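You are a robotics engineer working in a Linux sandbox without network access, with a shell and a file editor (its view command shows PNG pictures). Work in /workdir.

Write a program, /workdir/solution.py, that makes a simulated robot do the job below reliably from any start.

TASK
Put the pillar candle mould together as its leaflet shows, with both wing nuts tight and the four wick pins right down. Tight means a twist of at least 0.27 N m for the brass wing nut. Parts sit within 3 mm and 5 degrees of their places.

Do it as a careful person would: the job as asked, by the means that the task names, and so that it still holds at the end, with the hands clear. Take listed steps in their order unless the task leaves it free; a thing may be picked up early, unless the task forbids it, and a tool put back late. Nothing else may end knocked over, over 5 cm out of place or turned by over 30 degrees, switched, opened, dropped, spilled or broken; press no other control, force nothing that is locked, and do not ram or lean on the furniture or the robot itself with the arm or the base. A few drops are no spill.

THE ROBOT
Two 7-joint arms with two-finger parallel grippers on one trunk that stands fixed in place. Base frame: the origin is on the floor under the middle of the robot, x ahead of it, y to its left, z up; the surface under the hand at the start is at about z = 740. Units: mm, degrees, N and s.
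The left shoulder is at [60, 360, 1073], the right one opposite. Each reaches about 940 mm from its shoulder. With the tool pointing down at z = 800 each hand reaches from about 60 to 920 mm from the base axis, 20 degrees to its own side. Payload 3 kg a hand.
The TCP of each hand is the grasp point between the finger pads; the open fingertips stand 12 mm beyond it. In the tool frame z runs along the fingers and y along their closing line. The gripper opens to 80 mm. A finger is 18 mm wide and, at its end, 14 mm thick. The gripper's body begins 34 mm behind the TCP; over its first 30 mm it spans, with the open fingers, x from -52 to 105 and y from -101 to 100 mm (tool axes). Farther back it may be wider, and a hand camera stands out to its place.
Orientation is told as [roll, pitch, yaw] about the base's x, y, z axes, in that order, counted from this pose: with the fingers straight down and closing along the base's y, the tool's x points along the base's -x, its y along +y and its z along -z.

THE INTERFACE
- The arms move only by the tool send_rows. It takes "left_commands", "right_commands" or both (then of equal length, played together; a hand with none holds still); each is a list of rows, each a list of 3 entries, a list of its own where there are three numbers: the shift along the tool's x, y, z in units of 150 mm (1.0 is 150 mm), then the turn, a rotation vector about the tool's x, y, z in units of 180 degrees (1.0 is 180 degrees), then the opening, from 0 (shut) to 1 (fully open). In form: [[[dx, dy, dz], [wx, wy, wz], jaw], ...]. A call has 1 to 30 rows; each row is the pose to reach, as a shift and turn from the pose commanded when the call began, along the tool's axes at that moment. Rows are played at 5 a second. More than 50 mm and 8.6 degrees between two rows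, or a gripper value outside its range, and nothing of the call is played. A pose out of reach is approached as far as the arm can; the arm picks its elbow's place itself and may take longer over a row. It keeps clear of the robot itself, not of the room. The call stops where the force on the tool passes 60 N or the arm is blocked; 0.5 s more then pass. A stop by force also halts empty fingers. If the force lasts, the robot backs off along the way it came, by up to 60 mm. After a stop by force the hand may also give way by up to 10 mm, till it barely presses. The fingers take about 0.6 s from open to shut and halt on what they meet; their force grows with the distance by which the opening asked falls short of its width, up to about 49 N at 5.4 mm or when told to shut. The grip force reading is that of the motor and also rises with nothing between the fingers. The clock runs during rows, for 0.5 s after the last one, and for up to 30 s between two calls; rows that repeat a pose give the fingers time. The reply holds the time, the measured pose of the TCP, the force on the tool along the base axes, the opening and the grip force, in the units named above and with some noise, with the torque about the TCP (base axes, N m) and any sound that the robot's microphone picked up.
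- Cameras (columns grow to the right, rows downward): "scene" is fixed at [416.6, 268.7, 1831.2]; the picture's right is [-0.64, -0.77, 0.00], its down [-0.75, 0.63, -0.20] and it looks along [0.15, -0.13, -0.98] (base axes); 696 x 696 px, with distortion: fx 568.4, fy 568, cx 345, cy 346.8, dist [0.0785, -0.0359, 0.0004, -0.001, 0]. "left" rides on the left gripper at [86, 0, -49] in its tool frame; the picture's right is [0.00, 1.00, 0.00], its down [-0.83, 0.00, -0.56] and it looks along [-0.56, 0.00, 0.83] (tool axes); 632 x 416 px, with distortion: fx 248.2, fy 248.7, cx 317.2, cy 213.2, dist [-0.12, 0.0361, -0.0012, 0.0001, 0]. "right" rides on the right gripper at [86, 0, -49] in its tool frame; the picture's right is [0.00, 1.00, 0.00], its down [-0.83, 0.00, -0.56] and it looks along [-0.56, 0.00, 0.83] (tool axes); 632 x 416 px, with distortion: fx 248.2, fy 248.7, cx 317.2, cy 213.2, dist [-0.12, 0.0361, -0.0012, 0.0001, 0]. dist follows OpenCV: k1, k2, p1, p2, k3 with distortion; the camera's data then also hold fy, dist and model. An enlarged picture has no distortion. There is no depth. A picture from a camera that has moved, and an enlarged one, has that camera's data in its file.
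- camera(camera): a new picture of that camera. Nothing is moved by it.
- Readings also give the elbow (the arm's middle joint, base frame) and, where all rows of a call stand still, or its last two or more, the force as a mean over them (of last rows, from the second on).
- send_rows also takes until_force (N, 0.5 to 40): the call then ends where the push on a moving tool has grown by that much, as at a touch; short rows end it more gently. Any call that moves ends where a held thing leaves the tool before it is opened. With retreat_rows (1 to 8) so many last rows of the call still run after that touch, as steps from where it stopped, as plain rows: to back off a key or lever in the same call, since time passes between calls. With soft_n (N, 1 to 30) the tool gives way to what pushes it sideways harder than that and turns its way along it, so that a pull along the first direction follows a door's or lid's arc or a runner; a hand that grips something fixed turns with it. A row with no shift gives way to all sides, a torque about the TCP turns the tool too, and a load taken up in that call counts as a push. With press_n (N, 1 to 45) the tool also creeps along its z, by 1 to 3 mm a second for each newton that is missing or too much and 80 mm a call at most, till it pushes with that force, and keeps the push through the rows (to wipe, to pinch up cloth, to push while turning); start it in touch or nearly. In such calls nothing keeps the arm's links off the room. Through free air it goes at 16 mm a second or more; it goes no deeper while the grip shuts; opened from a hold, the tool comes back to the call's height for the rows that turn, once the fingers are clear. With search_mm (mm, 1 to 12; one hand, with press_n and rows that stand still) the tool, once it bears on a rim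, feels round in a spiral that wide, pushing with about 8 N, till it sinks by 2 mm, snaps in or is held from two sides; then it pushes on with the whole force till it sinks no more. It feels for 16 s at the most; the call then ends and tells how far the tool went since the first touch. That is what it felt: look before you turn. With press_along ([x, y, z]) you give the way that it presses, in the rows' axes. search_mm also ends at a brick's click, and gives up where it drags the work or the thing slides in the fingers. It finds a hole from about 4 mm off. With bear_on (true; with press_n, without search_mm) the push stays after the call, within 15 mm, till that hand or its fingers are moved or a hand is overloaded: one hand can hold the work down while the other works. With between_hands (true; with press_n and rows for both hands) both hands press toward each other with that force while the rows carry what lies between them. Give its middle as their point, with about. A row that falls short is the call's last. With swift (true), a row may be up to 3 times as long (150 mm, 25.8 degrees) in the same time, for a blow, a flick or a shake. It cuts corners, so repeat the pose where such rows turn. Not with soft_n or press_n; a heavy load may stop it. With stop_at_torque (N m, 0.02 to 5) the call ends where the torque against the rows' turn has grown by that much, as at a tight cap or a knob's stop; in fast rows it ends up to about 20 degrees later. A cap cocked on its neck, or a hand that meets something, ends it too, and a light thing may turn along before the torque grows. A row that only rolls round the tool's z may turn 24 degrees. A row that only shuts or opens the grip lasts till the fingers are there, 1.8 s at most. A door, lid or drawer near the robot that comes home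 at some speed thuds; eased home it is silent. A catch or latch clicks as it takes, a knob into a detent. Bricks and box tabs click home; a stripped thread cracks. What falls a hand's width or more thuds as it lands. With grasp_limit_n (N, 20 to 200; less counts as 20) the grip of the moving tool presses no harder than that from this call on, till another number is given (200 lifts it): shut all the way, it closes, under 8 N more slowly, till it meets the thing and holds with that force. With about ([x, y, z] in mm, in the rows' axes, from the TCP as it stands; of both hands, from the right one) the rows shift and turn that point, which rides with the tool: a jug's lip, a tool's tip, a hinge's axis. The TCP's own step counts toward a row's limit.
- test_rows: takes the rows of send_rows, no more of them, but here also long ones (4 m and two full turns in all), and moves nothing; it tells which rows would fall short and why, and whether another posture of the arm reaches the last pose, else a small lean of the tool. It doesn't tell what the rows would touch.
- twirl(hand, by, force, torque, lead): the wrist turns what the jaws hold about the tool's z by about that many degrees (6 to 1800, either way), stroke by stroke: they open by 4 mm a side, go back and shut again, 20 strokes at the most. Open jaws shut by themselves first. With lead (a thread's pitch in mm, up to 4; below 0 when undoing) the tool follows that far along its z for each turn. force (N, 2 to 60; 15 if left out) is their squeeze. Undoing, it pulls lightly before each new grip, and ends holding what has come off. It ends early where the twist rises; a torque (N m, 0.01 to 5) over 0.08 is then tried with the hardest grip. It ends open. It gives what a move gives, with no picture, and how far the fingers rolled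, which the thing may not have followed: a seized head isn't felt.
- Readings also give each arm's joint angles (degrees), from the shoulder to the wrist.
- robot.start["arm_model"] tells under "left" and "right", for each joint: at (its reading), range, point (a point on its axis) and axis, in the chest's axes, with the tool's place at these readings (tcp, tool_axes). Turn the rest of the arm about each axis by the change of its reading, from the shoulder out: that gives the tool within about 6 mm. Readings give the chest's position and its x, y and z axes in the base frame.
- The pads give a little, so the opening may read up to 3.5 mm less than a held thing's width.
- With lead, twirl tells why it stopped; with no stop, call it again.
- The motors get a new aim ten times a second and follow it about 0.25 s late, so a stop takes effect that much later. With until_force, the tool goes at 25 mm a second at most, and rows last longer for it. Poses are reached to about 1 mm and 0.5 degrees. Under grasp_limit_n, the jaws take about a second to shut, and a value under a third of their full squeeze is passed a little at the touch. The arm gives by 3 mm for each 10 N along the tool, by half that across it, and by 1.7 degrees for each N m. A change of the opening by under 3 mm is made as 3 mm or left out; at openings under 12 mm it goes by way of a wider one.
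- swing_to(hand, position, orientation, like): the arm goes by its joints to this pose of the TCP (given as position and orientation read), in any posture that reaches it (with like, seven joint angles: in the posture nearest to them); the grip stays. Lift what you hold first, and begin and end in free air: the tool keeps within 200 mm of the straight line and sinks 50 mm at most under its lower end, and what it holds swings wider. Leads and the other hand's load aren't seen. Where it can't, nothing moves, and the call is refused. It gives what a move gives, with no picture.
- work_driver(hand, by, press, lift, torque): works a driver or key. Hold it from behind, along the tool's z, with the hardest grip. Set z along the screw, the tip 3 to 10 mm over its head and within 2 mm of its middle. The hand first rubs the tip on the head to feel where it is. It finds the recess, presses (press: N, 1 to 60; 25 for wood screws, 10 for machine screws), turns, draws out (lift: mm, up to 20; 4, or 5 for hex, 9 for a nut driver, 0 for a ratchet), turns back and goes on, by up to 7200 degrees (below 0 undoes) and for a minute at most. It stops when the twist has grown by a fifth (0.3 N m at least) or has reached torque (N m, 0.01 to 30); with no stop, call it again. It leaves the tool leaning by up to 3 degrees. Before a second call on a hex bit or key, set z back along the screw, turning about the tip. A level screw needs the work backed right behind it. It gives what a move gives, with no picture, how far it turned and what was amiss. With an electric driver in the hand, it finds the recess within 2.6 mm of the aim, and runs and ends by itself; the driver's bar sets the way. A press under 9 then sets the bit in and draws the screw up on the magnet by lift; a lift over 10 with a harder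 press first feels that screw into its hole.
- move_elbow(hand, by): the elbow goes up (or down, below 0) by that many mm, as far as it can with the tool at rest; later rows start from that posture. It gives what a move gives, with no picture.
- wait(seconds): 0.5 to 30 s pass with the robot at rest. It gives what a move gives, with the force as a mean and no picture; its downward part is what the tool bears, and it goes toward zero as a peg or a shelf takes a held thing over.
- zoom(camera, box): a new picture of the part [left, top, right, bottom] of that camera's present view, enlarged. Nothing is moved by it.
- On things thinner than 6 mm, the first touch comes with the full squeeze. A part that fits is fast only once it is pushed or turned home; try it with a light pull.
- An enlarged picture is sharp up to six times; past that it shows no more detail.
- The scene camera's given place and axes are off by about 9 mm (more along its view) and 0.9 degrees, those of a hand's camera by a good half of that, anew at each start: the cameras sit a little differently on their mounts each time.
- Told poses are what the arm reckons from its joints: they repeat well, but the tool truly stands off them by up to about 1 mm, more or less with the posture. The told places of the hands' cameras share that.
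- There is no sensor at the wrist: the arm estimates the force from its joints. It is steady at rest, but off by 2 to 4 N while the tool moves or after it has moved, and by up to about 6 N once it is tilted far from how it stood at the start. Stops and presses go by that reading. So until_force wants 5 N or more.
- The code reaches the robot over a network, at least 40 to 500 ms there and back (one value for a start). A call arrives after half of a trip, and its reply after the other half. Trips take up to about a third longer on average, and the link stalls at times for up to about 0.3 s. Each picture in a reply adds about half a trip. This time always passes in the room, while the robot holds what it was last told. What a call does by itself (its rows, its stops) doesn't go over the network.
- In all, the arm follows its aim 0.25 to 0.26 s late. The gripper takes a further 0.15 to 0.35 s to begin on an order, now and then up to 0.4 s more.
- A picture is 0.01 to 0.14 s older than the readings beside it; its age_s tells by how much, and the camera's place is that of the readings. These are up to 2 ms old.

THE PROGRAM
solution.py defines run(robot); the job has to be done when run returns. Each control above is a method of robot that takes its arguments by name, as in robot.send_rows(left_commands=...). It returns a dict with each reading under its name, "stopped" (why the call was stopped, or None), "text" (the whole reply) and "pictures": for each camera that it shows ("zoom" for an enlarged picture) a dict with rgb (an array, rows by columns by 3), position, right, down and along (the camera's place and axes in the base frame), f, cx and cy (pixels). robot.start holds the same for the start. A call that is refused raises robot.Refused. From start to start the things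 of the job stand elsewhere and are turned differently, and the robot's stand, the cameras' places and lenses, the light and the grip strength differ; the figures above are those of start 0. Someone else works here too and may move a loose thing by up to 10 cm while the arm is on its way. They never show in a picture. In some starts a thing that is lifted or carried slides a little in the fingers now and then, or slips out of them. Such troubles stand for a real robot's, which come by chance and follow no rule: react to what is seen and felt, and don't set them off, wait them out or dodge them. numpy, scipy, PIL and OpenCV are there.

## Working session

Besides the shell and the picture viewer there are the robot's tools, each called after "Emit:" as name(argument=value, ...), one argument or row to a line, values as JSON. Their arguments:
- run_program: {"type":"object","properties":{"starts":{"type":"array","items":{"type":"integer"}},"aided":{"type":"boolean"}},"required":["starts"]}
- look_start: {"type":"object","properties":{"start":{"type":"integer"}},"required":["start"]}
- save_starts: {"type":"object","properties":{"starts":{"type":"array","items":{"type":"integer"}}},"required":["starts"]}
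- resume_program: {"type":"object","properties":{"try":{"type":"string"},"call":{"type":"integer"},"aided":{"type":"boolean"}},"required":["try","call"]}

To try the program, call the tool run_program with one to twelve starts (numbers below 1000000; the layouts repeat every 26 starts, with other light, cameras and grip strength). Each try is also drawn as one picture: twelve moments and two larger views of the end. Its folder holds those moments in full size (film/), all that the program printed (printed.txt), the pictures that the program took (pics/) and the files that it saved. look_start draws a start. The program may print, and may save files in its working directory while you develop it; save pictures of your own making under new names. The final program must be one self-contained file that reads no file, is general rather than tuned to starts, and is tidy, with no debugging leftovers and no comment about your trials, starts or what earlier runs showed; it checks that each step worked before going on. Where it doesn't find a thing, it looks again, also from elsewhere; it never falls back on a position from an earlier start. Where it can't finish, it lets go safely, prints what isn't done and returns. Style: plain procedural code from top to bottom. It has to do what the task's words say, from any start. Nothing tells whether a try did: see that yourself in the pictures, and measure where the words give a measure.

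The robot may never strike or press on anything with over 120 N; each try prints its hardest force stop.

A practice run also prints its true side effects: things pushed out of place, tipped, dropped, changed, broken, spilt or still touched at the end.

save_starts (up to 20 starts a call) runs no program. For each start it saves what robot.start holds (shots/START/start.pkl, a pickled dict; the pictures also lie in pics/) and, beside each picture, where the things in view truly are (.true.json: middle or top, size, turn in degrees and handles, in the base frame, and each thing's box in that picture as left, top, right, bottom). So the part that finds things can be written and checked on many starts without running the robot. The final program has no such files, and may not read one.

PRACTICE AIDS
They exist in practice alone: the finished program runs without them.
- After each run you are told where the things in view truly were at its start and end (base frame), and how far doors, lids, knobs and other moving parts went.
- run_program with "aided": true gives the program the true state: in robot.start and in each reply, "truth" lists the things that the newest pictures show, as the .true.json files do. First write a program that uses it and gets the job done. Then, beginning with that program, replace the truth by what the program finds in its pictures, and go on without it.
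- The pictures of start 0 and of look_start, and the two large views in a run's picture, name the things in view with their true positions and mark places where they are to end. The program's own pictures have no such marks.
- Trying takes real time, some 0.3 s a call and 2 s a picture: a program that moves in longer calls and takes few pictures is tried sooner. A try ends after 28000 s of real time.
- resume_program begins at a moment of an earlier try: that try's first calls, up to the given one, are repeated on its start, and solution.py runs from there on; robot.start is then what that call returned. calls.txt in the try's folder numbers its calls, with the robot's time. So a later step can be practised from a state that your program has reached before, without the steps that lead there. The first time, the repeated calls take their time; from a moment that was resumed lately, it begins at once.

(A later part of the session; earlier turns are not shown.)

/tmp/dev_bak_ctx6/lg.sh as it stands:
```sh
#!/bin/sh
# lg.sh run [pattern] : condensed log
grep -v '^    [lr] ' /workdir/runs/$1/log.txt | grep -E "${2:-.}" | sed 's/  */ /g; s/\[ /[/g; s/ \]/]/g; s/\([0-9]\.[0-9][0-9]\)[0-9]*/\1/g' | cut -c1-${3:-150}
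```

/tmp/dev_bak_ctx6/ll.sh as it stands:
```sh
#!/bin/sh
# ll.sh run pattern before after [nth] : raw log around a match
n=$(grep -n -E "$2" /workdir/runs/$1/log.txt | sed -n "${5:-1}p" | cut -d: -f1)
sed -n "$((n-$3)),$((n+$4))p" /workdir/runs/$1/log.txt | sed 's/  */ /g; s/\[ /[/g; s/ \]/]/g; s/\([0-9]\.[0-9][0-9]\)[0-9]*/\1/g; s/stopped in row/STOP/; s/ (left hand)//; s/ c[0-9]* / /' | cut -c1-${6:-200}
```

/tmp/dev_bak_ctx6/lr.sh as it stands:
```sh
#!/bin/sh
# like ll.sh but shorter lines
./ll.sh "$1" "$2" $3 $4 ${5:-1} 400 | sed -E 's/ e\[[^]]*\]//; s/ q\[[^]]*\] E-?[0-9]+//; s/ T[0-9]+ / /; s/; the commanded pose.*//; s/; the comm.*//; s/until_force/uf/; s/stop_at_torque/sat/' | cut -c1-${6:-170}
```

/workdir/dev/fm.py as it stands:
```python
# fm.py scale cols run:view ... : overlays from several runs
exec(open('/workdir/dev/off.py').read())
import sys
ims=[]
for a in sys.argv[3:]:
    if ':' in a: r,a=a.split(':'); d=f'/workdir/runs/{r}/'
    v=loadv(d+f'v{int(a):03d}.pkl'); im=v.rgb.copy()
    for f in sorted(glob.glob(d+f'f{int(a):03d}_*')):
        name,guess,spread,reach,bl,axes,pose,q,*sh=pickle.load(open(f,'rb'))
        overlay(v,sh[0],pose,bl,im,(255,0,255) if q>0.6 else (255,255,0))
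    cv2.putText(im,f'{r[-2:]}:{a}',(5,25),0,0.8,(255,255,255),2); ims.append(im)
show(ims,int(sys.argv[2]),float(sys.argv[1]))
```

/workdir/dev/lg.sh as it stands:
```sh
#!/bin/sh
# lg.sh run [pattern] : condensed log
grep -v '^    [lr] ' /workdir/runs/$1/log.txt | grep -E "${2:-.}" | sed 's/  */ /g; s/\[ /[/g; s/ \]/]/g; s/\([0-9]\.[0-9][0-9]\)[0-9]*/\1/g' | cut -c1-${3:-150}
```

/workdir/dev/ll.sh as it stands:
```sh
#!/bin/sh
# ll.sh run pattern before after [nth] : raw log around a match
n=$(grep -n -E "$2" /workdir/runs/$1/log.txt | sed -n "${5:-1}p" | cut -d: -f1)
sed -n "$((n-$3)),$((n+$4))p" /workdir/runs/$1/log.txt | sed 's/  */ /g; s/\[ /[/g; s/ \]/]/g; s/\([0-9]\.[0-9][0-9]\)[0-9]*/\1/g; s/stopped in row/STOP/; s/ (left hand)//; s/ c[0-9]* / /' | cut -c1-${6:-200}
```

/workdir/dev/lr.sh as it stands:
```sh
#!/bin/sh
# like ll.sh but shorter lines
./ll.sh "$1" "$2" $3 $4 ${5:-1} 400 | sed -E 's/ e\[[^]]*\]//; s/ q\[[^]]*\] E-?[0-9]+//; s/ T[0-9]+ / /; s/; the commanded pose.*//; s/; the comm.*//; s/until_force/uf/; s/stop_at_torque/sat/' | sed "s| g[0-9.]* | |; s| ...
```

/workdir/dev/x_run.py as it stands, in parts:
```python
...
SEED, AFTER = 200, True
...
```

Emit:
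run_program(
  starts=[2,11,15,0,8,9,1,3,5,6,10,13],
)

```text
start 2: the program ran to its end; ended at 1528 s after 921 calls; force stops 0; side effects: none; picture: runs/049_start2/film.png
truly, at the start (base frame, mm): mould stand middle [640.0, 180.0, 787.0], turned -88.0 degrees; red tip plug middle [374.0, 462.0, 741.0], turned 76.0 degrees; mould tube middle [609.0, 386.0, 765.0], turned -72.0 degrees; blue pin guide middle [630.0, -53.0, 737.0], turned 120.0 degrees; wick pin middle [745.0, -163.0, 794.0], turned -60.0 degrees; red tip plug middle [443.0, 203.0, 741.0], turned -95.0 degrees; mould tube middle [519.0, 392.0, 765.0], turned -166.0 degrees; blue pin guide middle [486.0, -124.0, 737.0], turned 105.0 degrees; wick pin middle [782.0, -141.0, 794.0], turned -60.0 degrees; red tip plug middle [366.0, 233.0, 741.0], turned 142.0 degrees; mould tube middle [697.0, 381.0, 765.0], turned 75.0 degrees; blue pin guide middle [565.0, 63.0, 737.0], turned 72.0 degrees; wick pin middle [819.0, -118.0, 794.0], turned -60.0 degrees; red tip plug middle [741.0, 489.0, 741.0], turned -40.0 degrees; mould tube middle [815.0, 448.0, 765.0], turned 0.0 degrees; blue pin guide middle [768.0, -10.0, 737.0], turned -173.0 degrees
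truly, at the end (base frame, mm): mould stand middle [640.0, 179.0, 787.0], turned -89.0 degrees; red tip plug middle [642.0, 97.0, 753.0], turned 82.0 degrees; mould tube middle [642.0, 150.0, 790.0], turned -76.0 degrees; blue pin guide middle [640.0, 205.0, 835.0], turned 120.0 degrees; wick pin middle [639.0, 260.0, 801.0], turned -56.0 degrees; red tip plug middle [641.0, 206.0, 753.0], turned -74.0 degrees; mould tube middle [642.0, 205.0, 790.0], turned 166.0 degrees; blue pin guide middle [639.0, 260.0, 836.0], turned 168.0 degrees; wick pin middle [640.0, 205.0, 801.0], turned -180.0 degrees; red tip plug middle [639.0, 260.0, 753.0], turned -3.0 degrees; mould tube middle [642.0, 97.0, 790.0], turned 73.0 degrees; blue pin guide middle [643.0, 98.0, 835.0], turned 138.0 degrees; wick pin middle [641.0, 151.0, 801.0], turned -20.0 degrees; red tip plug middle [641.0, 151.0, 753.0], turned -79.0 degrees; mould tube middle [640.0, 260.0, 790.0], turned -22.0 degrees; blue pin guide middle [641.0, 151.0, 835.0], turned 135.0 degrees

start 11: the program ran to its end; ended at 1918 s after 1001 calls; force stops 0; side effects: none; picture: runs/049_start11/film.png
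truly, at the start (base frame, mm): mould stand middle [690.0, 191.0, 791.0], turned -87.0 degrees; red tip plug middle [571.0, 230.0, 745.0], turned 149.0 degrees; mould tube middle [582.0, 429.0, 769.0], turned 40.0 degrees; blue pin guide middle [864.0, -30.0, 742.0], turned 110.0 degrees; wick pin middle [632.0, -77.0, 798.0], turned -80.0 degrees; red tip plug middle [412.0, 379.0, 745.0], turned 7.0 degrees; mould tube middle [805.0, 499.0, 769.0], turned 162.0 degrees; blue pin guide middle [746.0, 10.0, 742.0], turned 179.0 degrees; wick pin middle [673.0, -70.0, 798.0], turned -80.0 degrees; red tip plug middle [579.0, 342.0, 745.0], turned -27.0 degrees; mould tube middle [605.0, 504.0, 769.0], turned 160.0 degrees; blue pin guide middle [553.0, -126.0, 742.0], turned 44.0 degrees; wick pin middle [716.0, -61.0, 798.0], turned -80.0 degrees; red tip plug middle [832.0, 412.0, 745.0], turned -116.0 degrees; mould tube middle [765.0, 342.0, 769.0], turned 175.0 degrees; blue pin guide middle [837.0, -133.0, 742.0], turned 164.0 degrees
truly, at the end (base frame, mm): mould stand middle [689.0, 191.0, 791.0], turned -87.0 degrees; red tip plug middle [688.0, 218.0, 757.0], turned 173.0 degrees; mould tube middle [690.0, 163.0, 794.0], turned 35.0 degrees; blue pin guide middle [872.0, -33.0, 742.0], turned 115.0 degrees; wick pin middle [632.0, -77.0, 798.0], turned -80.0 degrees; red tip plug middle [685.0, 273.0, 757.0], turned -107.0 degrees; mould tube middle [685.0, 273.0, 794.0], turned 113.0 degrees; blue pin guide middle [689.0, 218.0, 840.0], turned 177.0 degrees; wick pin middle [673.0, -70.0, 798.0], turned -80.0 degrees; red tip plug middle [690.0, 164.0, 757.0], turned -45.0 degrees; mould tube middle [689.0, 217.0, 794.0], turned 162.0 degrees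; blue pin guide middle [685.0, 272.0, 840.0], turned -9.0 degrees; wick pin middle [716.0, -61.0, 798.0], turned -80.0 degrees; red tip plug middle [695.0, 110.0, 757.0], turned 80.0 degrees; mould tube middle [696.0, 110.0, 794.0], turned 174.0 degrees; blue pin guide middle [690.0, 164.0, 839.0], turned -140.0 degrees

start 15: the program ran to its end; ended at 1755 s after 1106 calls; force stops 0; side effects: none; picture: runs/049_start15/film.png
truly, at the start (base frame, mm): mould stand middle [640.0, 146.0, 806.0], turned -92.0 degrees; red tip plug middle [401.0, 309.0, 760.0], turned 0.0 degrees; mould tube middle [487.0, 266.0, 784.0], turned 120.0 degrees; blue pin guide middle [889.0, -137.0, 756.0], turned -84.0 degrees; wick pin middle [681.0, -147.0, 813.0], turned -86.0 degrees; red tip plug middle [608.0, 347.0, 760.0], turned 141.0 degrees; mould tube middle [615.0, 428.0, 784.0], turned -35.0 degrees; blue pin guide middle [419.0, 206.0, 756.0], turned -77.0 degrees; wick pin middle [723.0, -145.0, 813.0], turned -86.0 degrees; red tip plug middle [941.0, 421.0, 760.0], turned -152.0 degrees; mould tube middle [714.0, 443.0, 784.0], turned -99.0 degrees; blue pin guide middle [489.0, 40.0, 756.0], turned -152.0 degrees; wick pin middle [767.0, -140.0, 813.0], turned -86.0 degrees; red tip plug middle [706.0, 352.0, 760.0], turned 45.0 degrees; mould tube middle [814.0, 417.0, 784.0], turned -87.0 degrees; blue pin guide middle [590.0, -157.0, 756.0], turned -10.0 degrees
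truly, at the end (base frame, mm): mould stand middle [639.0, 146.0, 806.0], turned -92.0 degrees; red tip plug middle [641.0, 227.0, 772.0], turned 46.0 degrees; mould tube middle [639.0, 174.0, 809.0], turned 105.0 degrees; blue pin guide middle [636.0, 65.0, 854.0], turned -26.0 degrees; wick pin middle [642.0, 226.0, 820.0], turned -80.0 degrees; red tip plug middle [640.0, 174.0, 772.0], turned 128.0 degrees; mould tube middle [638.0, 119.0, 809.0], turned -33.0 degrees; blue pin guide middle [640.0, 173.0, 854.0], turned -70.0 degrees; wick pin middle [640.0, 173.0, 820.0], turned -85.0 degrees; red tip plug middle [636.0, 66.0, 772.0], turned 168.0 degrees; mould tube middle [637.0, 66.0, 809.0], turned -106.0 degrees; blue pin guide middle [638.0, 119.0, 854.0], turned 88.0 degrees; wick pin middle [638.0, 118.0, 820.0], turned -95.0 degrees; red tip plug middle [638.0, 119.0, 772.0], turned 25.0 degrees; mould tube middle [642.0, 228.0, 809.0], turned -44.0 degrees; blue pin guide middle [642.0, 226.0, 854.0], turned -142.0 degrees

start 0: the program ran to its end; ended at 2094 s after 1198 calls; force stops 0; side effects: none; picture: runs/049_start0/film.png
truly, at the start (base frame, mm): mould stand middle [670.0, 136.0, 796.0], turned -99.0 degrees; red tip plug middle [702.0, 510.0, 751.0], turned -131.0 degrees; mould tube middle [612.0, 506.0, 775.0], turned 60.0 degrees; blue pin guide middle [836.0, -110.0, 747.0], turned 60.0 degrees; wick pin middle [545.0, -138.0, 803.0], turned -65.0 degrees; red tip plug middle [764.0, 389.0, 751.0], turned 11.0 degrees; mould tube middle [509.0, 323.0, 775.0], turned 128.0 degrees; blue pin guide middle [551.0, 118.0, 747.0], turned 159.0 degrees; wick pin middle [583.0, -120.0, 803.0], turned -65.0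 degrees; red tip plug middle [680.0, 358.0, 751.0], turned 70.0 degrees; mould tube middle [398.0, 386.0, 775.0], turned -179.0 degrees; blue pin guide middle [461.0, 66.0, 747.0], turned -54.0 degrees; wick pin middle [623.0, -100.0, 803.0], turned -65.0 degrees; red tip plug middle [842.0, 418.0, 751.0], turned -108.0 degrees; mould tube middle [907.0, 491.0, 775.0], turned 88.0 degrees; blue pin guide middle [586.0, 221.0, 747.0], turned 168.0 degrees
truly, at the end (base frame, mm): mould stand middle [673.0, 135.0, 796.0], turned -98.0 degrees; red tip plug middle [662.0, 55.0, 763.0], turned -53.0 degrees; mould tube middle [677.0, 163.0, 800.0], turned 123.0 degrees; blue pin guide middle [460.0, 179.0, 747.0], turned -177.0 degrees; wick pin middle [670.0, 54.0, 809.0], turned -54.0 degrees; red tip plug middle [686.0, 215.0, 763.0], turned -60.0 degrees; mould tube middle [686.0, 216.0, 800.0], turned 99.0 degrees; blue pin guide middle [669.0, 108.0, 845.0], turned 127.0 degrees; wick pin middle [677.0, 161.0, 811.0], turned -63.0 degrees; red tip plug middle [677.0, 162.0, 763.0], turned 71.0 degrees; mould tube middle [669.0, 109.0, 800.0], turned -164.0 degrees; blue pin guide middle [678.0, 161.0, 845.0], turned -56.0 degrees; wick pin middle [686.0, 215.0, 811.0], turned -63.0 degrees; red tip plug middle [670.0, 109.0, 763.0], turned -106.0 degrees; mould tube middle [662.0, 56.0, 800.0], turned 132.0 degrees; blue pin guide middle [686.0, 215.0, 845.0], turned 109.0 degrees

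start 8: the program ran to its end; ended at 1507 s after 971 calls; force stops 0; side effects: none; picture: runs/049_start8/film.png
truly, at the start (base frame, mm): mould stand middle [699.0, 133.0, 797.0], turned -95.0 degrees; red tip plug middle [602.0, 457.0, 751.0], turned 21.0 degrees; mould tube middle [545.0, 243.0, 775.0], turned -12.0 degrees; blue pin guide middle [525.0, 0.0, 748.0], turned 39.0 degrees; wick pin middle [694.0, -121.0, 804.0], turned -101.0 degrees; red tip plug middle [813.0, 479.0, 751.0], turned 4.0 degrees; mould tube middle [563.0, 382.0, 775.0], turned -179.0 degrees; blue pin guide middle [809.0, -44.0, 748.0], turned -62.0 degrees; wick pin middle [735.0, -129.0, 804.0], turned -101.0 degrees; red tip plug middle [755.0, 345.0, 751.0], turned 102.0 degrees; mould tube middle [688.0, 451.0, 775.0], turned -3.0 degrees; blue pin guide middle [595.0, -33.0, 748.0], turned -104.0 degrees; wick pin middle [778.0, -136.0, 804.0], turned -101.0 degrees; red tip plug middle [834.0, 349.0, 751.0], turned -93.0 degrees; mould tube middle [907.0, 450.0, 775.0], turned 54.0 degrees; blue pin guide middle [893.0, -173.0, 748.0], turned -58.0 degrees
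truly, at the end (base frame, mm): mould stand middle [698.0, 133.0, 797.0], turned -95.0 degrees; red tip plug middle [701.0, 159.0, 763.0], turned 58.0 degrees; mould tube middle [696.0, 105.0, 800.0], turned -13.0 degrees; blue pin guide middle [706.0, 213.0, 846.0], turned 99.0 degrees; wick pin middle [706.0, 213.0, 812.0], turned -129.0 degrees; red tip plug middle [690.0, 52.0, 763.0], turned 110.0 degrees; mould tube middle [706.0, 213.0, 800.0], turned 179.0 degrees; blue pin guide middle [695.0, 107.0, 846.0], turned -9.0 degrees; wick pin middle [701.0, 160.0, 811.0], turned -100.0 degrees; red tip plug middle [706.0, 213.0, 763.0], turned 28.0 degrees; mould tube middle [701.0, 160.0, 800.0], turned 17.0 degrees; blue pin guide middle [701.0, 160.0, 846.0], turned -60.0 degrees; wick pin middle [695.0, 107.0, 811.0], turned -99.0 degrees; red tip plug middle [696.0, 106.0, 763.0], turned -39.0 degrees; mould tube middle [691.0, 52.0, 800.0], turned 124.0 degrees; blue pin guide middle [692.0, 53.0, 845.0], turned -34.0 degrees

start 9: the program ran to its end; ended at 2324 s after 1247 calls; force stops 0; side effects: none; picture: runs/049_start9/film.png
truly, at the start (base frame, mm): mould stand middle [657.0, 150.0, 792.0], turned -98.0 degrees; red tip plug middle [454.0, 288.0, 746.0], turned -75.0 degrees; mould tube middle [487.0, 119.0, 770.0], turned 139.0 degrees; blue pin guide middle [556.0, -108.0, 742.0], turned -138.0 degrees; wick pin middle [698.0, -142.0, 799.0], turned -93.0 degrees; red tip plug middle [583.0, 453.0, 746.0], turned 42.0 degrees; mould tube middle [584.0, 377.0, 770.0], turned -70.0 degrees; blue pin guide middle [557.0, -14.0, 742.0], turned -95.0 degrees; wick pin middle [740.0, -144.0, 799.0], turned -93.0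 degrees; red tip plug middle [433.0, 365.0, 746.0], turned -82.0 degrees; mould tube middle [671.0, 447.0, 770.0], turned -155.0 degrees; blue pin guide middle [783.0, -258.0, 742.0], turned 114.0 degrees; wick pin middle [784.0, -145.0, 799.0], turned -93.0 degrees; red tip plug middle [669.0, 363.0, 746.0], turned -169.0 degrees; mould tube middle [786.0, 336.0, 770.0], turned -82.0 degrees; blue pin guide middle [440.0, -188.0, 742.0], turned 96.0 degrees
truly, at the end (base frame, mm): mould stand middle [656.0, 151.0, 792.0], turned -99.0 degrees; red tip plug middle [660.0, 177.0, 758.0], turned -122.0 degrees; mould tube middle [669.0, 230.0, 795.0], turned -165.0 degrees; blue pin guide middle [670.0, 230.0, 840.0], turned -79.0 degrees; wick pin middle [669.0, 230.0, 806.0], turned -81.0 degrees; red tip plug middle [644.0, 70.0, 758.0], turned 117.0 degrees; mould tube middle [653.0, 124.0, 795.0], turned -67.0 degrees; blue pin guide middle [652.0, 124.0, 840.0], turned -45.0 degrees; wick pin middle [661.0, 177.0, 806.0], turned -98.0 degrees; red tip plug middle [668.0, 230.0, 758.0], turned -144.0 degrees; mould tube middle [661.0, 177.0, 795.0], turned -150.0 degrees; blue pin guide middle [644.0, 71.0, 840.0], turned 161.0 degrees; wick pin middle [652.0, 124.0, 806.0], turned -88.0 degrees; red tip plug middle [652.0, 124.0, 758.0], turned 148.0 degrees; mould tube middle [644.0, 71.0, 795.0], turned -84.0 degrees; blue pin guide middle [660.0, 177.0, 840.0], turned 115.0 degrees

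start 1: the program ran to its end; ended at 2012 s after 1219 calls; force stops 0; side effects: none; picture: runs/049_start1/film.png
truly, at the start (base frame, mm): mould stand middle [649.0, 65.0, 795.0], turned -94.0 degrees; red tip plug middle [519.0, 1.0, 749.0], turned -25.0 degrees; mould tube middle [551.0, 441.0, 773.0], turned 123.0 degrees; blue pin guide middle [519.0, -144.0, 746.0], turned 104.0 degrees; wick pin middle [595.0, -163.0, 802.0], turned -87.0 degrees; red tip plug middle [613.0, 299.0, 749.0], turned 154.0 degrees; mould tube middle [369.0, 282.0, 773.0], turned 12.0 degrees; blue pin guide middle [460.0, 221.0, 746.0], turned 20.0 degrees; wick pin middle [637.0, -161.0, 802.0], turned -87.0 degrees; red tip plug middle [452.0, 344.0, 749.0], turned -96.0 degrees; mould tube middle [737.0, 335.0, 773.0], turned 136.0 degrees; blue pin guide middle [856.0, -197.0, 746.0], turned 101.0 degrees; wick pin middle [681.0, -156.0, 802.0], turned -87.0 degrees; red tip plug middle [915.0, 386.0, 749.0], turned -30.0 degrees; mould tube middle [691.0, 415.0, 773.0], turned 8.0 degrees; blue pin guide middle [759.0, -238.0, 746.0], turned 29.0 degrees
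truly, at the end (base frame, mm): mould stand middle [649.0, 65.0, 795.0], turned -94.0 degrees; red tip plug middle [655.0, 146.0, 761.0], turned -92.0 degrees; mould tube middle [651.0, 92.0, 798.0], turned 145.0 degrees; blue pin guide middle [651.0, 92.0, 844.0], turned -27.0 degrees; wick pin middle [643.0, -16.0, 809.0], turned 59.0 degrees; red tip plug middle [647.0, 38.0, 761.0], turned 152.0 degrees; mould tube middle [648.0, 38.0, 798.0], turned 66.0 degrees; blue pin guide middle [655.0, 146.0, 844.0], turned 71.0 degrees; wick pin middle [655.0, 145.0, 809.0], turned -145.0 degrees; red tip plug middle [651.0, 92.0, 761.0], turned -146.0 degrees; mould tube middle [654.0, 146.0, 798.0], turned 60.0 degrees; blue pin guide middle [643.0, -15.0, 844.0], turned 155.0 degrees; wick pin middle [651.0, 92.0, 809.0], turned 6.0 degrees; red tip plug middle [642.0, -16.0, 761.0], turned 54.0 degrees; mould tube middle [643.0, -16.0, 798.0], turned -27.0 degrees; blue pin guide middle [648.0, 38.0, 844.0], turned 104.0 degrees

start 3: the program ran to its end; ended at 3170 s after 1512 calls; force stops 0; side effects: pm nut1 on the floor; picture: runs/049_start3/film.png
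truly, at the start (base frame, mm): mould stand middle [685.0, 178.0, 787.0], turned -97.0 degrees; red tip plug middle [763.0, 380.0, 741.0], turned 102.0 degrees; mould tube middle [485.0, 147.0, 765.0], turned -155.0 degrees; blue pin guide middle [754.0, -84.0, 738.0], turned -154.0 degrees; wick pin middle [562.0, -181.0, 794.0], turned -94.0 degrees; red tip plug middle [468.0, 290.0, 741.0], turned 174.0 degrees; mould tube middle [660.0, 439.0, 765.0], turned -86.0 degrees; blue pin guide middle [482.0, 70.0, 738.0], turned -29.0 degrees; wick pin middle [604.0, -184.0, 794.0], turned -93.0 degrees; red tip plug middle [551.0, 358.0, 741.0], turned 141.0 degrees; mould tube middle [802.0, 445.0, 765.0], turned 3.0 degrees; blue pin guide middle [587.0, 110.0, 738.0], turned 22.0 degrees; wick pin middle [648.0, -185.0, 794.0], turned -94.0 degrees; red tip plug middle [784.0, 290.0, 741.0], turned -94.0 degrees; mould tube middle [923.0, 385.0, 765.0], turned 46.0 degrees; blue pin guide middle [493.0, 1.0, 738.0], turned 56.0 degrees
truly, at the end (base frame, mm): mould stand middle [687.0, 178.0, 787.0], turned -98.0 degrees; red tip plug middle [684.0, 152.0, 753.0], turned 105.0 degrees; mould tube middle [676.0, 96.0, 790.0], turned -145.0 degrees; blue pin guide middle [754.0, -84.0, 738.0], turned -154.0 degrees; wick pin middle [562.0, -181.0, 794.0], turned -94.0 degrees; red tip plug middle [691.0, 205.0, 753.0], turned 178.0 degrees; mould tube middle [699.0, 259.0, 790.0], turned -65.0 degrees; blue pin guide middle [482.0, 70.0, 738.0], turned -29.0 degrees; wick pin middle [604.0, -184.0, 794.0], turned -93.0 degrees; red tip plug middle [699.0, 258.0, 753.0], turned 63.0 degrees; mould tube middle [684.0, 151.0, 790.0], turned -144.0 degrees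; blue pin guide middle [587.0, 110.0, 738.0], turned 22.0 degrees; wick pin middle [648.0, -185.0, 794.0], turned -94.0 degrees; red tip plug middle [676.0, 97.0, 753.0], turned 13.0 degrees; mould tube middle [691.0, 204.0, 790.0], turned 114.0 degrees; blue pin guide middle [493.0, 1.0, 738.0], turned 56.0 degrees

start 5: the program ran to its end; ended at 2120 s after 1203 calls; force stops 0; side effects: none; picture: runs/049_start5/film.png
truly, at the start (base frame, mm): mould stand middle [609.0, 252.0, 804.0], turned -88.0 degrees; red tip plug middle [395.0, 388.0, 758.0], turned -100.0 degrees; mould tube middle [492.0, 329.0, 782.0], turned 159.0 degrees; blue pin guide middle [332.0, 117.0, 755.0], turned 29.0 degrees; wick pin middle [546.0, -49.0, 811.0], turned -88.0 degrees; red tip plug middle [486.0, 428.0, 758.0], turned -113.0 degrees; mould tube middle [410.0, 582.0, 782.0], turned -115.0 degrees; blue pin guide middle [827.0, 6.0, 755.0], turned -100.0 degrees; wick pin middle [588.0, -48.0, 811.0], turned -88.0 degrees; red tip plug middle [725.0, 510.0, 758.0], turned -2.0 degrees; mould tube middle [816.0, 558.0, 782.0], turned 137.0 degrees; blue pin guide middle [601.0, 65.0, 755.0], turned 11.0 degrees; wick pin middle [632.0, -45.0, 811.0], turned -88.0 degrees; red tip plug middle [621.0, 563.0, 758.0], turned -85.0 degrees; mould tube middle [694.0, 605.0, 782.0], turned 45.0 degrees; blue pin guide middle [507.0, 122.0, 755.0], turned 79.0 degrees
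truly, at the end (base frame, mm): mould stand middle [609.0, 252.0, 804.0], turned -88.0 degrees; red tip plug middle [611.0, 225.0, 770.0], turned -34.0 degrees; mould tube middle [608.0, 333.0, 807.0], turned 159.0 degrees; blue pin guide middle [608.0, 332.0, 853.0], turned 27.0 degrees; wick pin middle [611.0, 224.0, 819.0], turned -120.0 degrees; red tip plug middle [607.0, 333.0, 770.0], turned -166.0 degrees; mould tube middle [609.0, 277.0, 807.0], turned -109.0 degrees; blue pin guide middle [614.0, 171.0, 853.0], turned -12.0 degrees; wick pin middle [613.0, 171.0, 819.0], turned 84.0 degrees; red tip plug middle [612.0, 170.0, 770.0], turned 104.0 degrees; mould tube middle [611.0, 224.0, 807.0], turned 136.0 degrees; blue pin guide middle [612.0, 224.0, 853.0], turned 9.0 degrees; wick pin middle [610.0, 278.0, 819.0], turned -91.0 degrees; red tip plug middle [609.0, 278.0, 770.0], turned -44.0 degrees; mould tube middle [613.0, 171.0, 807.0], turned -85.0 degrees; blue pin guide middle [610.0, 278.0, 853.0], turned 40.0 degrees

start 6: the program ran to its end; ended at 2003 s after 989 calls; force stops 0; side effects: none; picture: runs/049_start6/film.png
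truly, at the start (base frame, mm): mould stand middle [615.0, 132.0, 788.0], turned -90.0 degrees; red tip plug middle [401.0, 61.0, 743.0], turned -107.0 degrees; mould tube middle [530.0, 408.0, 767.0], turned -115.0 degrees; blue pin guide middle [596.0, -133.0, 739.0], turned 17.0 degrees; wick pin middle [638.0, -249.0, 795.0], turned -76.0 degrees; red tip plug middle [873.0, 443.0, 743.0], turned -149.0 degrees; mould tube middle [684.0, 399.0, 767.0], turned -13.0 degrees; blue pin guide middle [524.0, -40.0, 739.0], turned 115.0 degrees; wick pin middle [678.0, -239.0, 795.0], turned -76.0 degrees; red tip plug middle [373.0, 266.0, 743.0], turned -47.0 degrees; mould tube middle [781.0, 246.0, 767.0], turned -35.0 degrees; blue pin guide middle [689.0, -81.0, 739.0], turned 78.0 degrees; wick pin middle [721.0, -226.0, 795.0], turned -76.0 degrees; red tip plug middle [783.0, 420.0, 743.0], turned -122.0 degrees; mould tube middle [478.0, 310.0, 767.0], turned -161.0 degrees; blue pin guide middle [897.0, -219.0, 739.0], turned -131.0 degrees
truly, at the end (base frame, mm): mould stand middle [615.0, 132.0, 788.0], turned -90.0 degrees; red tip plug middle [615.0, 213.0, 755.0], turned -175.0 degrees; mould tube middle [615.0, 159.0, 792.0], turned -111.0 degrees; blue pin guide middle [616.0, 158.0, 837.0], turned 13.0 degrees; wick pin middle [616.0, 212.0, 803.0], turned -97.0 degrees; red tip plug middle [616.0, 51.0, 755.0], turned 28.0 degrees; mould tube middle [616.0, 106.0, 792.0], turned -10.0 degrees; blue pin guide middle [617.0, 104.0, 837.0], turned 109.0 degrees; wick pin middle [616.0, 159.0, 803.0], turned -80.0 degrees; red tip plug middle [616.0, 105.0, 755.0], turned 33.0 degrees; mould tube middle [616.0, 51.0, 792.0], turned -62.0 degrees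; blue pin guide middle [616.0, 212.0, 837.0], turned 144.0 degrees; wick pin middle [617.0, 104.0, 803.0], turned -166.0 degrees; red tip plug middle [615.0, 160.0, 755.0], turned -146.0 degrees; mould tube middle [614.0, 213.0, 792.0], turned -108.0 degrees; blue pin guide middle [618.0, 51.0, 837.0], turned 73.0 degrees

start 10: the program ran to its end; ended at 3680 s after 1813 calls; force stops 0; side effects: none; picture: runs/049_start10/film.png
truly, at the start (base frame, mm): mould stand middle [667.0, 142.0, 803.0], turned -90.0 degrees; red tip plug middle [549.0, 311.0, 758.0], turned -131.0 degrees; mould tube middle [705.0, 446.0, 782.0], turned 160.0 degrees; blue pin guide middle [735.0, -87.0, 754.0], turned 2.0 degrees; wick pin middle [536.0, -147.0, 811.0], turned -79.0 degrees; red tip plug middle [578.0, 412.0, 758.0], turned 27.0 degrees; mould tube middle [435.0, 301.0, 782.0], turned -25.0 degrees; blue pin guide middle [603.0, -244.0, 754.0], turned 172.0 degrees; wick pin middle [577.0, -138.0, 811.0], turned -79.0 degrees; red tip plug middle [497.0, 125.0, 758.0], turned 90.0 degrees; mould tube middle [771.0, 304.0, 782.0], turned 103.0 degrees; blue pin guide middle [852.0, -180.0, 754.0], turned -167.0 degrees; wick pin middle [620.0, -128.0, 811.0], turned -79.0 degrees; red tip plug middle [934.0, 414.0, 758.0], turned 86.0 degrees; mould tube middle [784.0, 395.0, 782.0], turned 54.0 degrees; blue pin guide middle [807.0, -82.0, 754.0], turned 6.0 degrees
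truly, at the end (base frame, mm): mould stand middle [667.0, 142.0, 803.0], turned -90.0 degrees; red tip plug middle [666.0, 115.0, 770.0], turned -145.0 degrees; mould tube middle [667.0, 61.0, 807.0], turned 6.0 degrees; blue pin guide middle [668.0, 223.0, 852.0], turned -56.0 degrees; wick pin middle [667.0, 114.0, 818.0], turned -77.0 degrees; red tip plug middle [667.0, 224.0, 770.0], turned -30.0 degrees; mould tube middle [667.0, 224.0, 807.0], turned 160.0 degrees; blue pin guide middle [667.0, 61.0, 852.0], turned 120.0 degrees; wick pin middle [667.0, 60.0, 818.0], turned -93.0 degrees; red tip plug middle [667.0, 170.0, 770.0], turned 96.0 degrees; mould tube middle [667.0, 170.0, 807.0], turned 115.0 degrees; blue pin guide middle [668.0, 168.0, 852.0], turned 136.0 degrees; wick pin middle [668.0, 168.0, 818.0], turned -76.0 degrees; red tip plug middle [667.0, 61.0, 770.0], turned 66.0 degrees; mould tube middle [667.0, 115.0, 807.0], turned 51.0 degrees; blue pin guide middle [668.0, 114.0, 852.0], turned -58.0 degrees

start 13: the program ran to its end; ended at 1958 s after 956 calls; force stops 0; side effects: none; picture: runs/049_start13/film.png
truly, at the start (base frame, mm): mould stand middle [621.0, 102.0, 804.0], turned -85.0 degrees; red tip plug middle [436.0, 380.0, 758.0], turned -63.0 degrees; mould tube middle [526.0, 347.0, 782.0], turned -3.0 degrees; blue pin guide middle [808.0, -173.0, 754.0], turned 16.0 degrees; wick pin middle [622.0, -108.0, 811.0], turned -87.0 degrees; red tip plug middle [476.0, 145.0, 758.0], turned -72.0 degrees; mould tube middle [411.0, 280.0, 782.0], turned -54.0 degrees; blue pin guide middle [527.0, -71.0, 754.0], turned -137.0 degrees; wick pin middle [664.0, -105.0, 811.0], turned -87.0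 degrees; red tip plug middle [770.0, 338.0, 758.0], turned -84.0 degrees; mould tube middle [661.0, 389.0, 782.0], turned -95.0 degrees; blue pin guide middle [612.0, -256.0, 754.0], turned 85.0 degrees; wick pin middle [708.0, -101.0, 811.0], turned -87.0 degrees; red tip plug middle [665.0, 308.0, 758.0], turned -165.0 degrees; mould tube middle [858.0, 319.0, 782.0], turned -13.0 degrees; blue pin guide middle [430.0, -137.0, 754.0], turned 180.0 degrees
truly, at the end (base frame, mm): mould stand middle [621.0, 102.0, 804.0], turned -85.0 degrees; red tip plug middle [618.0, 129.0, 770.0], turned -27.0 degrees; mould tube middle [526.0, 347.0, 782.0], turned -3.0 degrees; blue pin guide middle [808.0, -173.0, 754.0], turned 16.0 degrees; wick pin middle [622.0, -108.0, 811.0], turned -87.0 degrees; red tip plug middle [661.0, 383.0, 758.0], turned 89.0 degrees; mould tube middle [411.0, 280.0, 782.0], turned -54.0 degrees; blue pin guide middle [527.0, -71.0, 754.0], turned -137.0 degrees; wick pin middle [664.0, -105.0, 811.0], turned -87.0 degrees; red tip plug middle [624.0, 76.0, 770.0], turned 172.0 degrees; mould tube middle [661.0, 382.0, 795.0], turned 0.0 degrees; blue pin guide middle [612.0, -256.0, 754.0], turned 85.0 degrees; wick pin middle [708.0, -101.0, 811.0], turned -87.0 degrees; red tip plug middle [628.0, 22.0, 770.0], turned -157.0 degrees; mould tube middle [858.0, 319.0, 782.0], turned -13.0 degrees; blue pin guide middle [430.0, -137.0, 754.0], turned 180.0 degrees
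```

```bash
cd /workdir/dev; cat > sm.sh <<'EOF'
#!/bin/sh
for d in /workdir/runs/$1_*; do r=$(basename $d); echo "== $r"; ./lg.sh $r "Setback|Stopped|Not done|put together|STATE end|TWIST|While|draw_in|unwind|not in its|DROP|AFTER [0-9s]" 100 | grep -v "AFTER seen True" | sed -E 's/the arm stopped on its way: //; s/STATE //; s/Setback: (the )?/!/; s/TWIST ([0-9.-]*) .*\] (-?[0-9]*).*/T\1@\2/; s/draw_in (\w+)@\[([0-9]+)[.0-9]* (-?[0-9]+).*/draw \1 \2 \3/; s/DROP (\w+).*/D/; s/has left the fingers/lost/; s/^AFTER .* (-?[0-9]+:[0-9.]+) True.*/A\1/; s/stopped in row [0-9]+ \((.)\w+ hand\): the force on the tool.*/force \1/' | uniq -c | sed -E 's/^ *1 //; s/^ +//' | head -${2:-45} | tr '\n' ';'; grep -o " T[0-9]* c" $d/log.txt | tail -1; done
EOF
./sm.sh 049
```

```text
== 049_start0
!stopped in row 6 (left hand): the held thing left the tool; the;!plate is not made out in the fingers;T0.99@68;T0.63@-71;T0.74@69;T0.74@-73;!pin is not seen in its place;A pin is not in its place.;A guide is not in its place.;draw guide 636 52;6 !force l;!fell short;Stopped: dev cutoff;end t2093.5;unwind left;AFTER stopped: dev cutoff; T4439 c
== 049_start1
D;!plug lost;D;!tube lost;D;!tube lost;D;!nut lost;!stopped in row 4 (left hand): the held thing left the tool; the;D;!guide lost;D;!pin lost;D;!pin lost;The mould is put together.;end t2012.3; T2583 c
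== 049_start10
D;!plug lost;draw plug 933 414;D;!tube lost;D;!tube lost;!grip on the guide failed;D;!guide lost;unwind left;D;!pin lost;2 !fell short;unwind left;!a pin is nowhere to be seen;!fell short;!a pin is nowhere to be seen;!fell short;!a pin is nowhere to be seen;Not done: pin;end t3679.8; T4598 c
== 049_start11
!plug is not where it was;T1.42@83;T1.21@-64;T0.97@81;T0.8@-68;!guide is not seen in its place;draw guide 864 -30;draw guide 864 -33;draw guide 869 -30;draw guide 870 -32;!there is no room to grip the guide;A guide is not in its place.;draw guide 870 -32;!there is no room to grip the guide;draw guide 870 -32;!there is no room to grip the guide;draw guide 870 -32;!there is no room to grip the guide;draw guide 870 -32;!there is no room to grip the guide;draw guide 870 -32;!there is no room to grip the guide;draw guide 870 -32;!there is no room to grip the guide;draw guide 870 -32;!there is no room to grip the guide;Stopped: dev cutoff;end t1917.4;AFTER stopped: dev cutoff; T3823 c
== 049_start13
!plug lost;D;2 !plug lost;D;!tube lost;A plug is not in its place.;!plug is not where it was;!fell short;unwind left;2 !plug is not where it was;2 !a plug is nowhere to be seen;!plug is not where it was;Not done: plug, tube, tube, tube, tube, plate, nut, nut, guide, guide, guide, guide, pin, pin, pin, ;end t1958.1; T1948 c
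== 049_start15
draw plug 940 418;draw plug 939 420;draw plug 927 424;!tube is not where it was;!stopped in row 4 (left hand): the held thing left the tool; the;!stopped in row 3 (left hand): the held thing left the tool; the;T0.69@79;T1.55@-72;T1.19@80;T0.80@-73;!stopped in row 7 (left hand): the held thing left the tool; the;draw guide 887 -138;The mould is put together.;end t1694.5;A-1:1.59;A1:1.29; T3854 c
== 049_start2
!plate is not seen in its place;A plate is not in its place.;T0.58@83;T0.76@-68;T0.71@84;T0.55@-68;The mould is put together.;end t1465.5;A-1:0.42;A-2:0.48; T3860 c
== 049_start3
D;!fingers do not get down to the nut;D;!tube lost;!stopped in row 4 (left hand): the held thing left the tool; the;D;!fell short;2 !fingers do not get down to the tube;!fell short;D;!nut lost;!a nut is nowhere to be seen;!fell short;5 !a nut is nowhere to be seen;Not done: nut, nut, guide, guide, guide, guide, pin, pin, pin, pin, tightening the nuts;end t3169.8; T3310 c
== 049_start5
D;!plug lost;!fingers do not get down to the plug;D;!tube lost;D;!tube lost;!plate is not made out in the fingers;D;!nut lost;!grip on the nut failed;D;!guide lost;D;!pin lost;!stopped in row 8 (left hand): the held thing left the tool; the;!stopped in row 7 (left hand): the held thing left the tool; the;The mould is put together.;end t2119.4; T2672 c
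== 049_start6
D;!plug lost;D;!tube lost;D;!tube lost;D;!guide lost;D;!pin lost;D;!pin lost;The mould is put together.;end t2002.8; T2620 c
== 049_start8
T1.16@69;T0.71@-89;T0.79@65;T0.61@-90;draw guide 892 -174;!fell short;The mould is put together.;end t1440.1;A-1:1.23;A-2:0.71;unwind right; T3256 c
== 049_start9
5 !plug does not go into its place;T0.94@91;T1.26@-69;T0.75@91;T0.55@-71;The mould is put together.;end t2247.7;A-0:1.14;A-1:1.36; T4403 c
```

```bash
cd /workdir/dev; ./lr.sh 049_start0 "pin is not seen in its place" 24 0 1 130; ./lg.sh 049_start0 "^(draw_in|Setback|pick|set_down|===|EXAMINE|DROP|A p|A g|While|unwind|REST|PRESS|insert)|recognise|fit guide" 100 | sed 's/namespace.*//' | sed -n '/pin is not seen in its/,$p' | head -50
```

```text
 l 5r p[548.5 -137.5 859.1] a[39.4 -0.2 0.1] F[0. 0.6 0.7] Tz-0.26 o25.9 t1543.0 {'uf': 10} 
 l 3r p[548.5 -137.4 859.2] a[39.4 -0.2 0.1] F[0. 0.7 0.8] Tz-0.26 o12.7 t1544.8 {'grasp_limit_n': 200} 
insert pin@[544.43 -136.33 744.94] 81.0 42.17
 l 7r p[548.2 -137.1 1000.2] a[39.4 -0.2 0.1] F[-1.5 -1. -1.9] Tz-0.26 o12.7 t1546.9 
 l 6r p[659.2 57.8 999.3] a[41.9 -1.4 1.9] F[-1.8 -1. -1.] Tz-0.17 o12.7 t1548.9 
 l 2r p[658.4 57.1 978.3] a[41.9 -1.3 1.9] F[-0.9 -0.1 -0.6] Tz-0.3 o12.7 t1550.0 
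 fit pin v158 q0.88 n68 d[-1.08 -0.78 -0.08] r[0.07 -0.02 -0.]
 fit guide v158 q0.19 n22 d[-0.16 0.16 -0.] r[-0. -0. -0.]
ARM [-0.16 0.16 -0.] 0.18
 l 2r p[658.2 57.9 970.3] a[41.9 -1.3 1.9] F[-0.9 0.5 0.] Tz-0.18 o12.7 t1551.7 
 l 19r p[658. 56.7 884.] a[41.9 -1.3 1.9] F[-0.9 0. 0.9] Tz-0.29 o12.7 t1556.2 {'uf': 8} 
REST pin -5.14 [-0.9 0. 0.9]
 l 3r p[658. 56.7 883.9] a[42.4 -1.3 1.9] F[-0.8 -0.2 0.9] Tz-0.21 o23.5 t1558.0 
 l 4r p[657.8 56.7 943.8] a[42.4 -1.3 1.9] F[-1.1 -1.1 -1.4] Tz-0.24 o23.5 t1559.5 
press_down pin@[658.59 56.6 769.85]
 l 2r p[658.8 57.4 939.8] a[38.2 0.4 0.] F[-0.4 -1.6 -0.7] Tz-0.22 o0.0 t1560.7 
 l 2r p[658.6 57.3 925.7] a[38.2 0.4 0.] F[-0.3 -1.6 0.1] Tz-0.14 o0.0 t1561.9 
 l 3r p[658.6 57.4 925.9] a[38.2 0.4 0.] F[-0.2 -1.6 0.1] Tz-0.13 o0.0 t1563.2 
 l 2r p[658.2 57.4 915.] a[38.2 0.4 0.] F[-0.5 -1.2 0.1] Tz-0.25 o0.0 t1564.5 
 l 19r p[658.8 55.9 878.7] a[38.2 0.2 0.3] F[-2.3 0. 0.8] Tz-0.24 o0.0 t1569.0 {'uf': 10} STOP 19: the force on the tool changed b
PRESS -2.29 [-2.3 0. 0.8] None
 l 2r p[658.3 58.4 884.] a[38.2 0.2 0.3] F[-2. -1.3 -1.6] Tz-0.27 o0.0 t1570.1 
 l 2r p[658.4 57.2 926.1] a[38.2 0.2 0.3] F[-1.7 -0.2 -1.2] Tz-0.12 o35.1 t1571.3 
 fit pin v159 q0.22 n10 d[-0.34 -0.09 0.01] r[-0.39 -0.33 -0.02]
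Setback: the pin is not seen in its place
Setback: the pin is not seen in its place
A pin is not in its place.
 fit guide v160 q0.24 n35 d[-1.17 -3.63 -0.01] r[0.1 -0.05 0.03]
A guide is not in its place.
 recognise pin v[167, 168] at [658.38 57.4 855.67]
EXAMINE pin 0.61 [673.7 56.76 857.97] 10.84
 recognise guide v[169, 170] at [657.35 57.56 844.42]
EXAMINE guide 0.83 [636.62 52.92 851.48] 178.52
draw_in guide@[636.47 52.82 858.51]
 fit guide v171 q0.89 n128 d[0.05 0.47 0.01] r[-1.42 0.52 -0.03]
 recognise guide v[172, 173] at [596.62 73.84 757.]
EXAMINE guide 0.93 [613.63 59.92 757.65] 57.02
pick guide@[619.45 58.99 753.82] 
 fit guide v174 q0.94 n160 d[-0.87 -0.15 -0.29] r[-0.48 -2.93 -0.62]
set_down guide@[618.59 58.84 753.53]
 fit guide v175 q0.92 n148 d[0.14 0.36 0.77] r[0.04 3.32 0.05]
=== guide 81.0 t1705.4 T3970
pick guide@[460.43 200.06 740.] 
 fit guide v176 q0.95 n172 d[-0.26 -0.01 -0.11] r[-0. 0.01 0.49]
insert guide@[460.17 200.05 739.89] 81.0 -143.85
Setback: the arm stopped on its way: stopped in row 2 (left hand): the force on the tool changed by 
set_down guide@[656.79 58.27 859.99]
 fit guide v177 q0.86 n119 d[0.32 0.07 -0.46] r[-0.14 2.06 -0.02]
=== guide 81.0 t1766.5 T4051
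pick guide@[460.77 119.65 740.] 
 fit guide v185 q0.94 n168 d[-0.26 -0.5 -0.12] r[0.01 0. 2.07]
insert guide@[460.51 119.15 739.88] 81.0 -143.80
Setback: the arm stopped on its way: stopped in row 2 (left hand): the force on the tool changed by 
set_down guide@[660.26 56.57 866.38]
 fit guide v186 q0.92 n127 d[0.55 -0.05 -0.08] r[0.1 0.97 0.02]
=== guide 81.0 t1829.5 T4129
pick guide@[460.24 120.09 740.] 
 fit guide v194 q0.95 n168 d[-0.01 -0.18 -0.15] r[0.01 0.01 0.03]
insert guide@[460.23 119.91 739.85] 81.0 -137.80
Setback: the arm stopped on its way: stopped in row 2 (left hand): the force on the tool changed by 
set_down guide@[660.3 55.81 866.35]
 fit guide v195 q0.93 n125 d[0.89 -0.48 -0.17] r[0.07 0.86 -0.01]
=== guide 81.0 t1893.7 T4204
pick guide@[520.92 240.75 740.] 
 fit guide v203 q0.97 n172 d[0.17 -0.55 -0.09] r[0.01 -0. 0.07]
insert guide@[521.09 240.2 739.91] 81.0 -95.79
Setback: the arm stopped on its way: stopped in row 2 (left hand): the force on the tool changed by 
set_down guide@[661.66 56.66 866.81]
 fit guide v204 q0.93 n129 d[0.69 -0.17 -0.43] r[-0.06 0.29 -0.01]
=== guide 81.0 t1962.3 T4285
pick guide@[520.08 139.81 740.] 
 fit guide v212 q0.94 n169 d[0.07 -0.36 -0.06] r[-0. 0. 0.2]
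insert guide@[520.15 139.45 739.94] 81.0 72.21
Setback: the arm stopped on its way: stopped in row 2 (left hand): the force on the tool changed by 
set_down guide@[661.52 56.72 866.74]
```

```bash
cd /workdir/dev; ./lr.sh 049_start0 "=== pin -81" 14 14 1 130 ; ./lg.sh 049_start0 "=== pin|fit (pin|guide) v1[45]" 50 | tr '\n' ';' | sed -E 's/ n[0-9]+ d[^;]*//g; s/fit //g' | cut -c1-900; python3 fm.py 0.55 3 049_start0:143 144 145 156 158 160
```

```text
insert guide@[501.45 41.24 739.9] 81.0 54.15
 l 7r p[501.2 42. 904.6] a[-0.9 0.2 0.1] F[-1. -1.3 -1.6] Tz-0.2 o37.0 t1413.2 
 l 8r p[657.5 57. 904.2] a[53.9 -0.1 0.] F[-2.3 -0.6 -0.7] Tz-0.17 o36.2 t1415.5 
 l 2r p[657.7 57.1 874.4] a[53.8 -0.1 0.1] F[-1.9 -0.2 0.4] Tz-0.19 o36.2 t1416.7 
 fit guide v146 q0.88 n126 d[0.73 0.08 -0.47] r[-0.09 0.21 -0.01]
 fit plate v146 q0.72 n62 d[0.11 -0.96 -0.] r[0. -0. -0.]
ARM [0.11 -0.96 -0.] 0.71
 l 2r p[657.6 57.4 865.7] a[54.3 -0.1 0.] F[-1.8 0. 0.7] Tz-0.18 o36.2 t1418.4 
 l 7r p[658. 56.8 856.8] a[54.3 -0.1 0.1] F[-1.1 -1. 1.5] Tz-0.3 o36.2 t1420.4 {'uf': 8} STOP 6: the force on the tool changed by 
REST guide 0.89 [-1.1 -1. 1.5]
 l 3r p[657.9 56.8 856.5] a[54.3 -0.1 0.] F[-1.2 -1. 1.4] Tz-0.29 o48.3 t1422.1 
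 l 4r p[657.7 57.2 916.9] a[54.4 -0.1 0.] F[-0.1 0. -2.] Tz-0.31 o48.3 t1423.7 
 fit guide v147 q0.94 n164 d[1.04 -0.16 -0.35] r[0.25 -0.14 0.01]
STATE pin t1423.7
=== pin -81.0 t1423.7 T3620
pick pin@[622.08 -99.52 745.] namespace(hand='left', position=array([6
 l 2r p[657.8 57. 929.] a[54.4 -0.1 0.1] F[-0.7 0.6 -2.] Tz-0.15 o26.2 t1425.4 
 l 5r p[621.9 -99. 929.3] a[55.6 0.1 0.4] F[-1. 0.5 0.1] Tz-0.47 o26.2 t1427.3 
 fit pin v148 q0.91 n68 d[2.97 0.46 -0.02] r[-0.14 -1.6 0.32]
 l 3r p[621.4 -99.2 883.7] a[55.6 -0. -0.1] F[-1.4 0.2 0.6] Tz-0.25 o26.2 t1429.0 
 l 5r p[622.1 -98.7 859.1] a[55.6 0. 0.] F[-1.3 -1.1 0.7] Tz-0.28 o26.2 t1431.0 {'uf': 10} 
 l 3r p[622.1 -98.7 859.2] a[55.6 0. 0.] F[-1.3 -1.1 0.8] Tz-0.28 o12.7 t1432.7 {'grasp_limit_n': 200} 
insert pin@[625.05 -99.05 744.98] -81.0 56.03
 l 7r p[621.7 -98.5 1000.] a[55.6 0.1 -0.1] F[-0.8 -0.7 -1.7] Tz-0.2 o12.7 t1434.8 
 l 9r p[685.4 217. 999.8] a[56.2 0.9 -1.2] F[-1.1 -1.4 -0.9] Tz-0.35 o12.7 t1437.5 
 l 2r p[685.3 216.6 978.2] a[56.2 0.9 -1.2] F[-1. -0.8 -1.] Tz-0.27 o12.7 t1438.6 
 fit pin v149 q0.94 n67 d[0.33 0.49 -0.43] r[-0.11 0.55 -0.01]
 fit guide v149 q0.90 n76 d[0.06 0.69 0.] r[-0. -0. 0.]
ARM [0.06 0.69 0.] 0.90
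 guide v140 q0.96; guide v141 q0.86; guide v142 q0.94; guide v143 q0.94; guide v144 q0.90; guide v145 q0.95; guide v146 q0.88; guide v147 q0.94;=== pin -81.0 t1423.7 T3620; pin v148 q0.91; pin v149 q0.94; guide v149 q0.90; pin v150 q0.76;=== pin -27.0 t1460.2 T3667; pin v151 q0.94; pin v152 q0.94; guide v152 q0.91; pin v153 q0.62;=== pin 27.0 t1498.0 T3722; pin v154 q0.92; pin v155 q0.89; guide v155 q0.89; pin v156 q0.94;=== pin 81.0 t1534.5 T3780; pin v157 q0.93; pin v158 q0.88; guide v158 q0.19; pin v159 q0.22;
```

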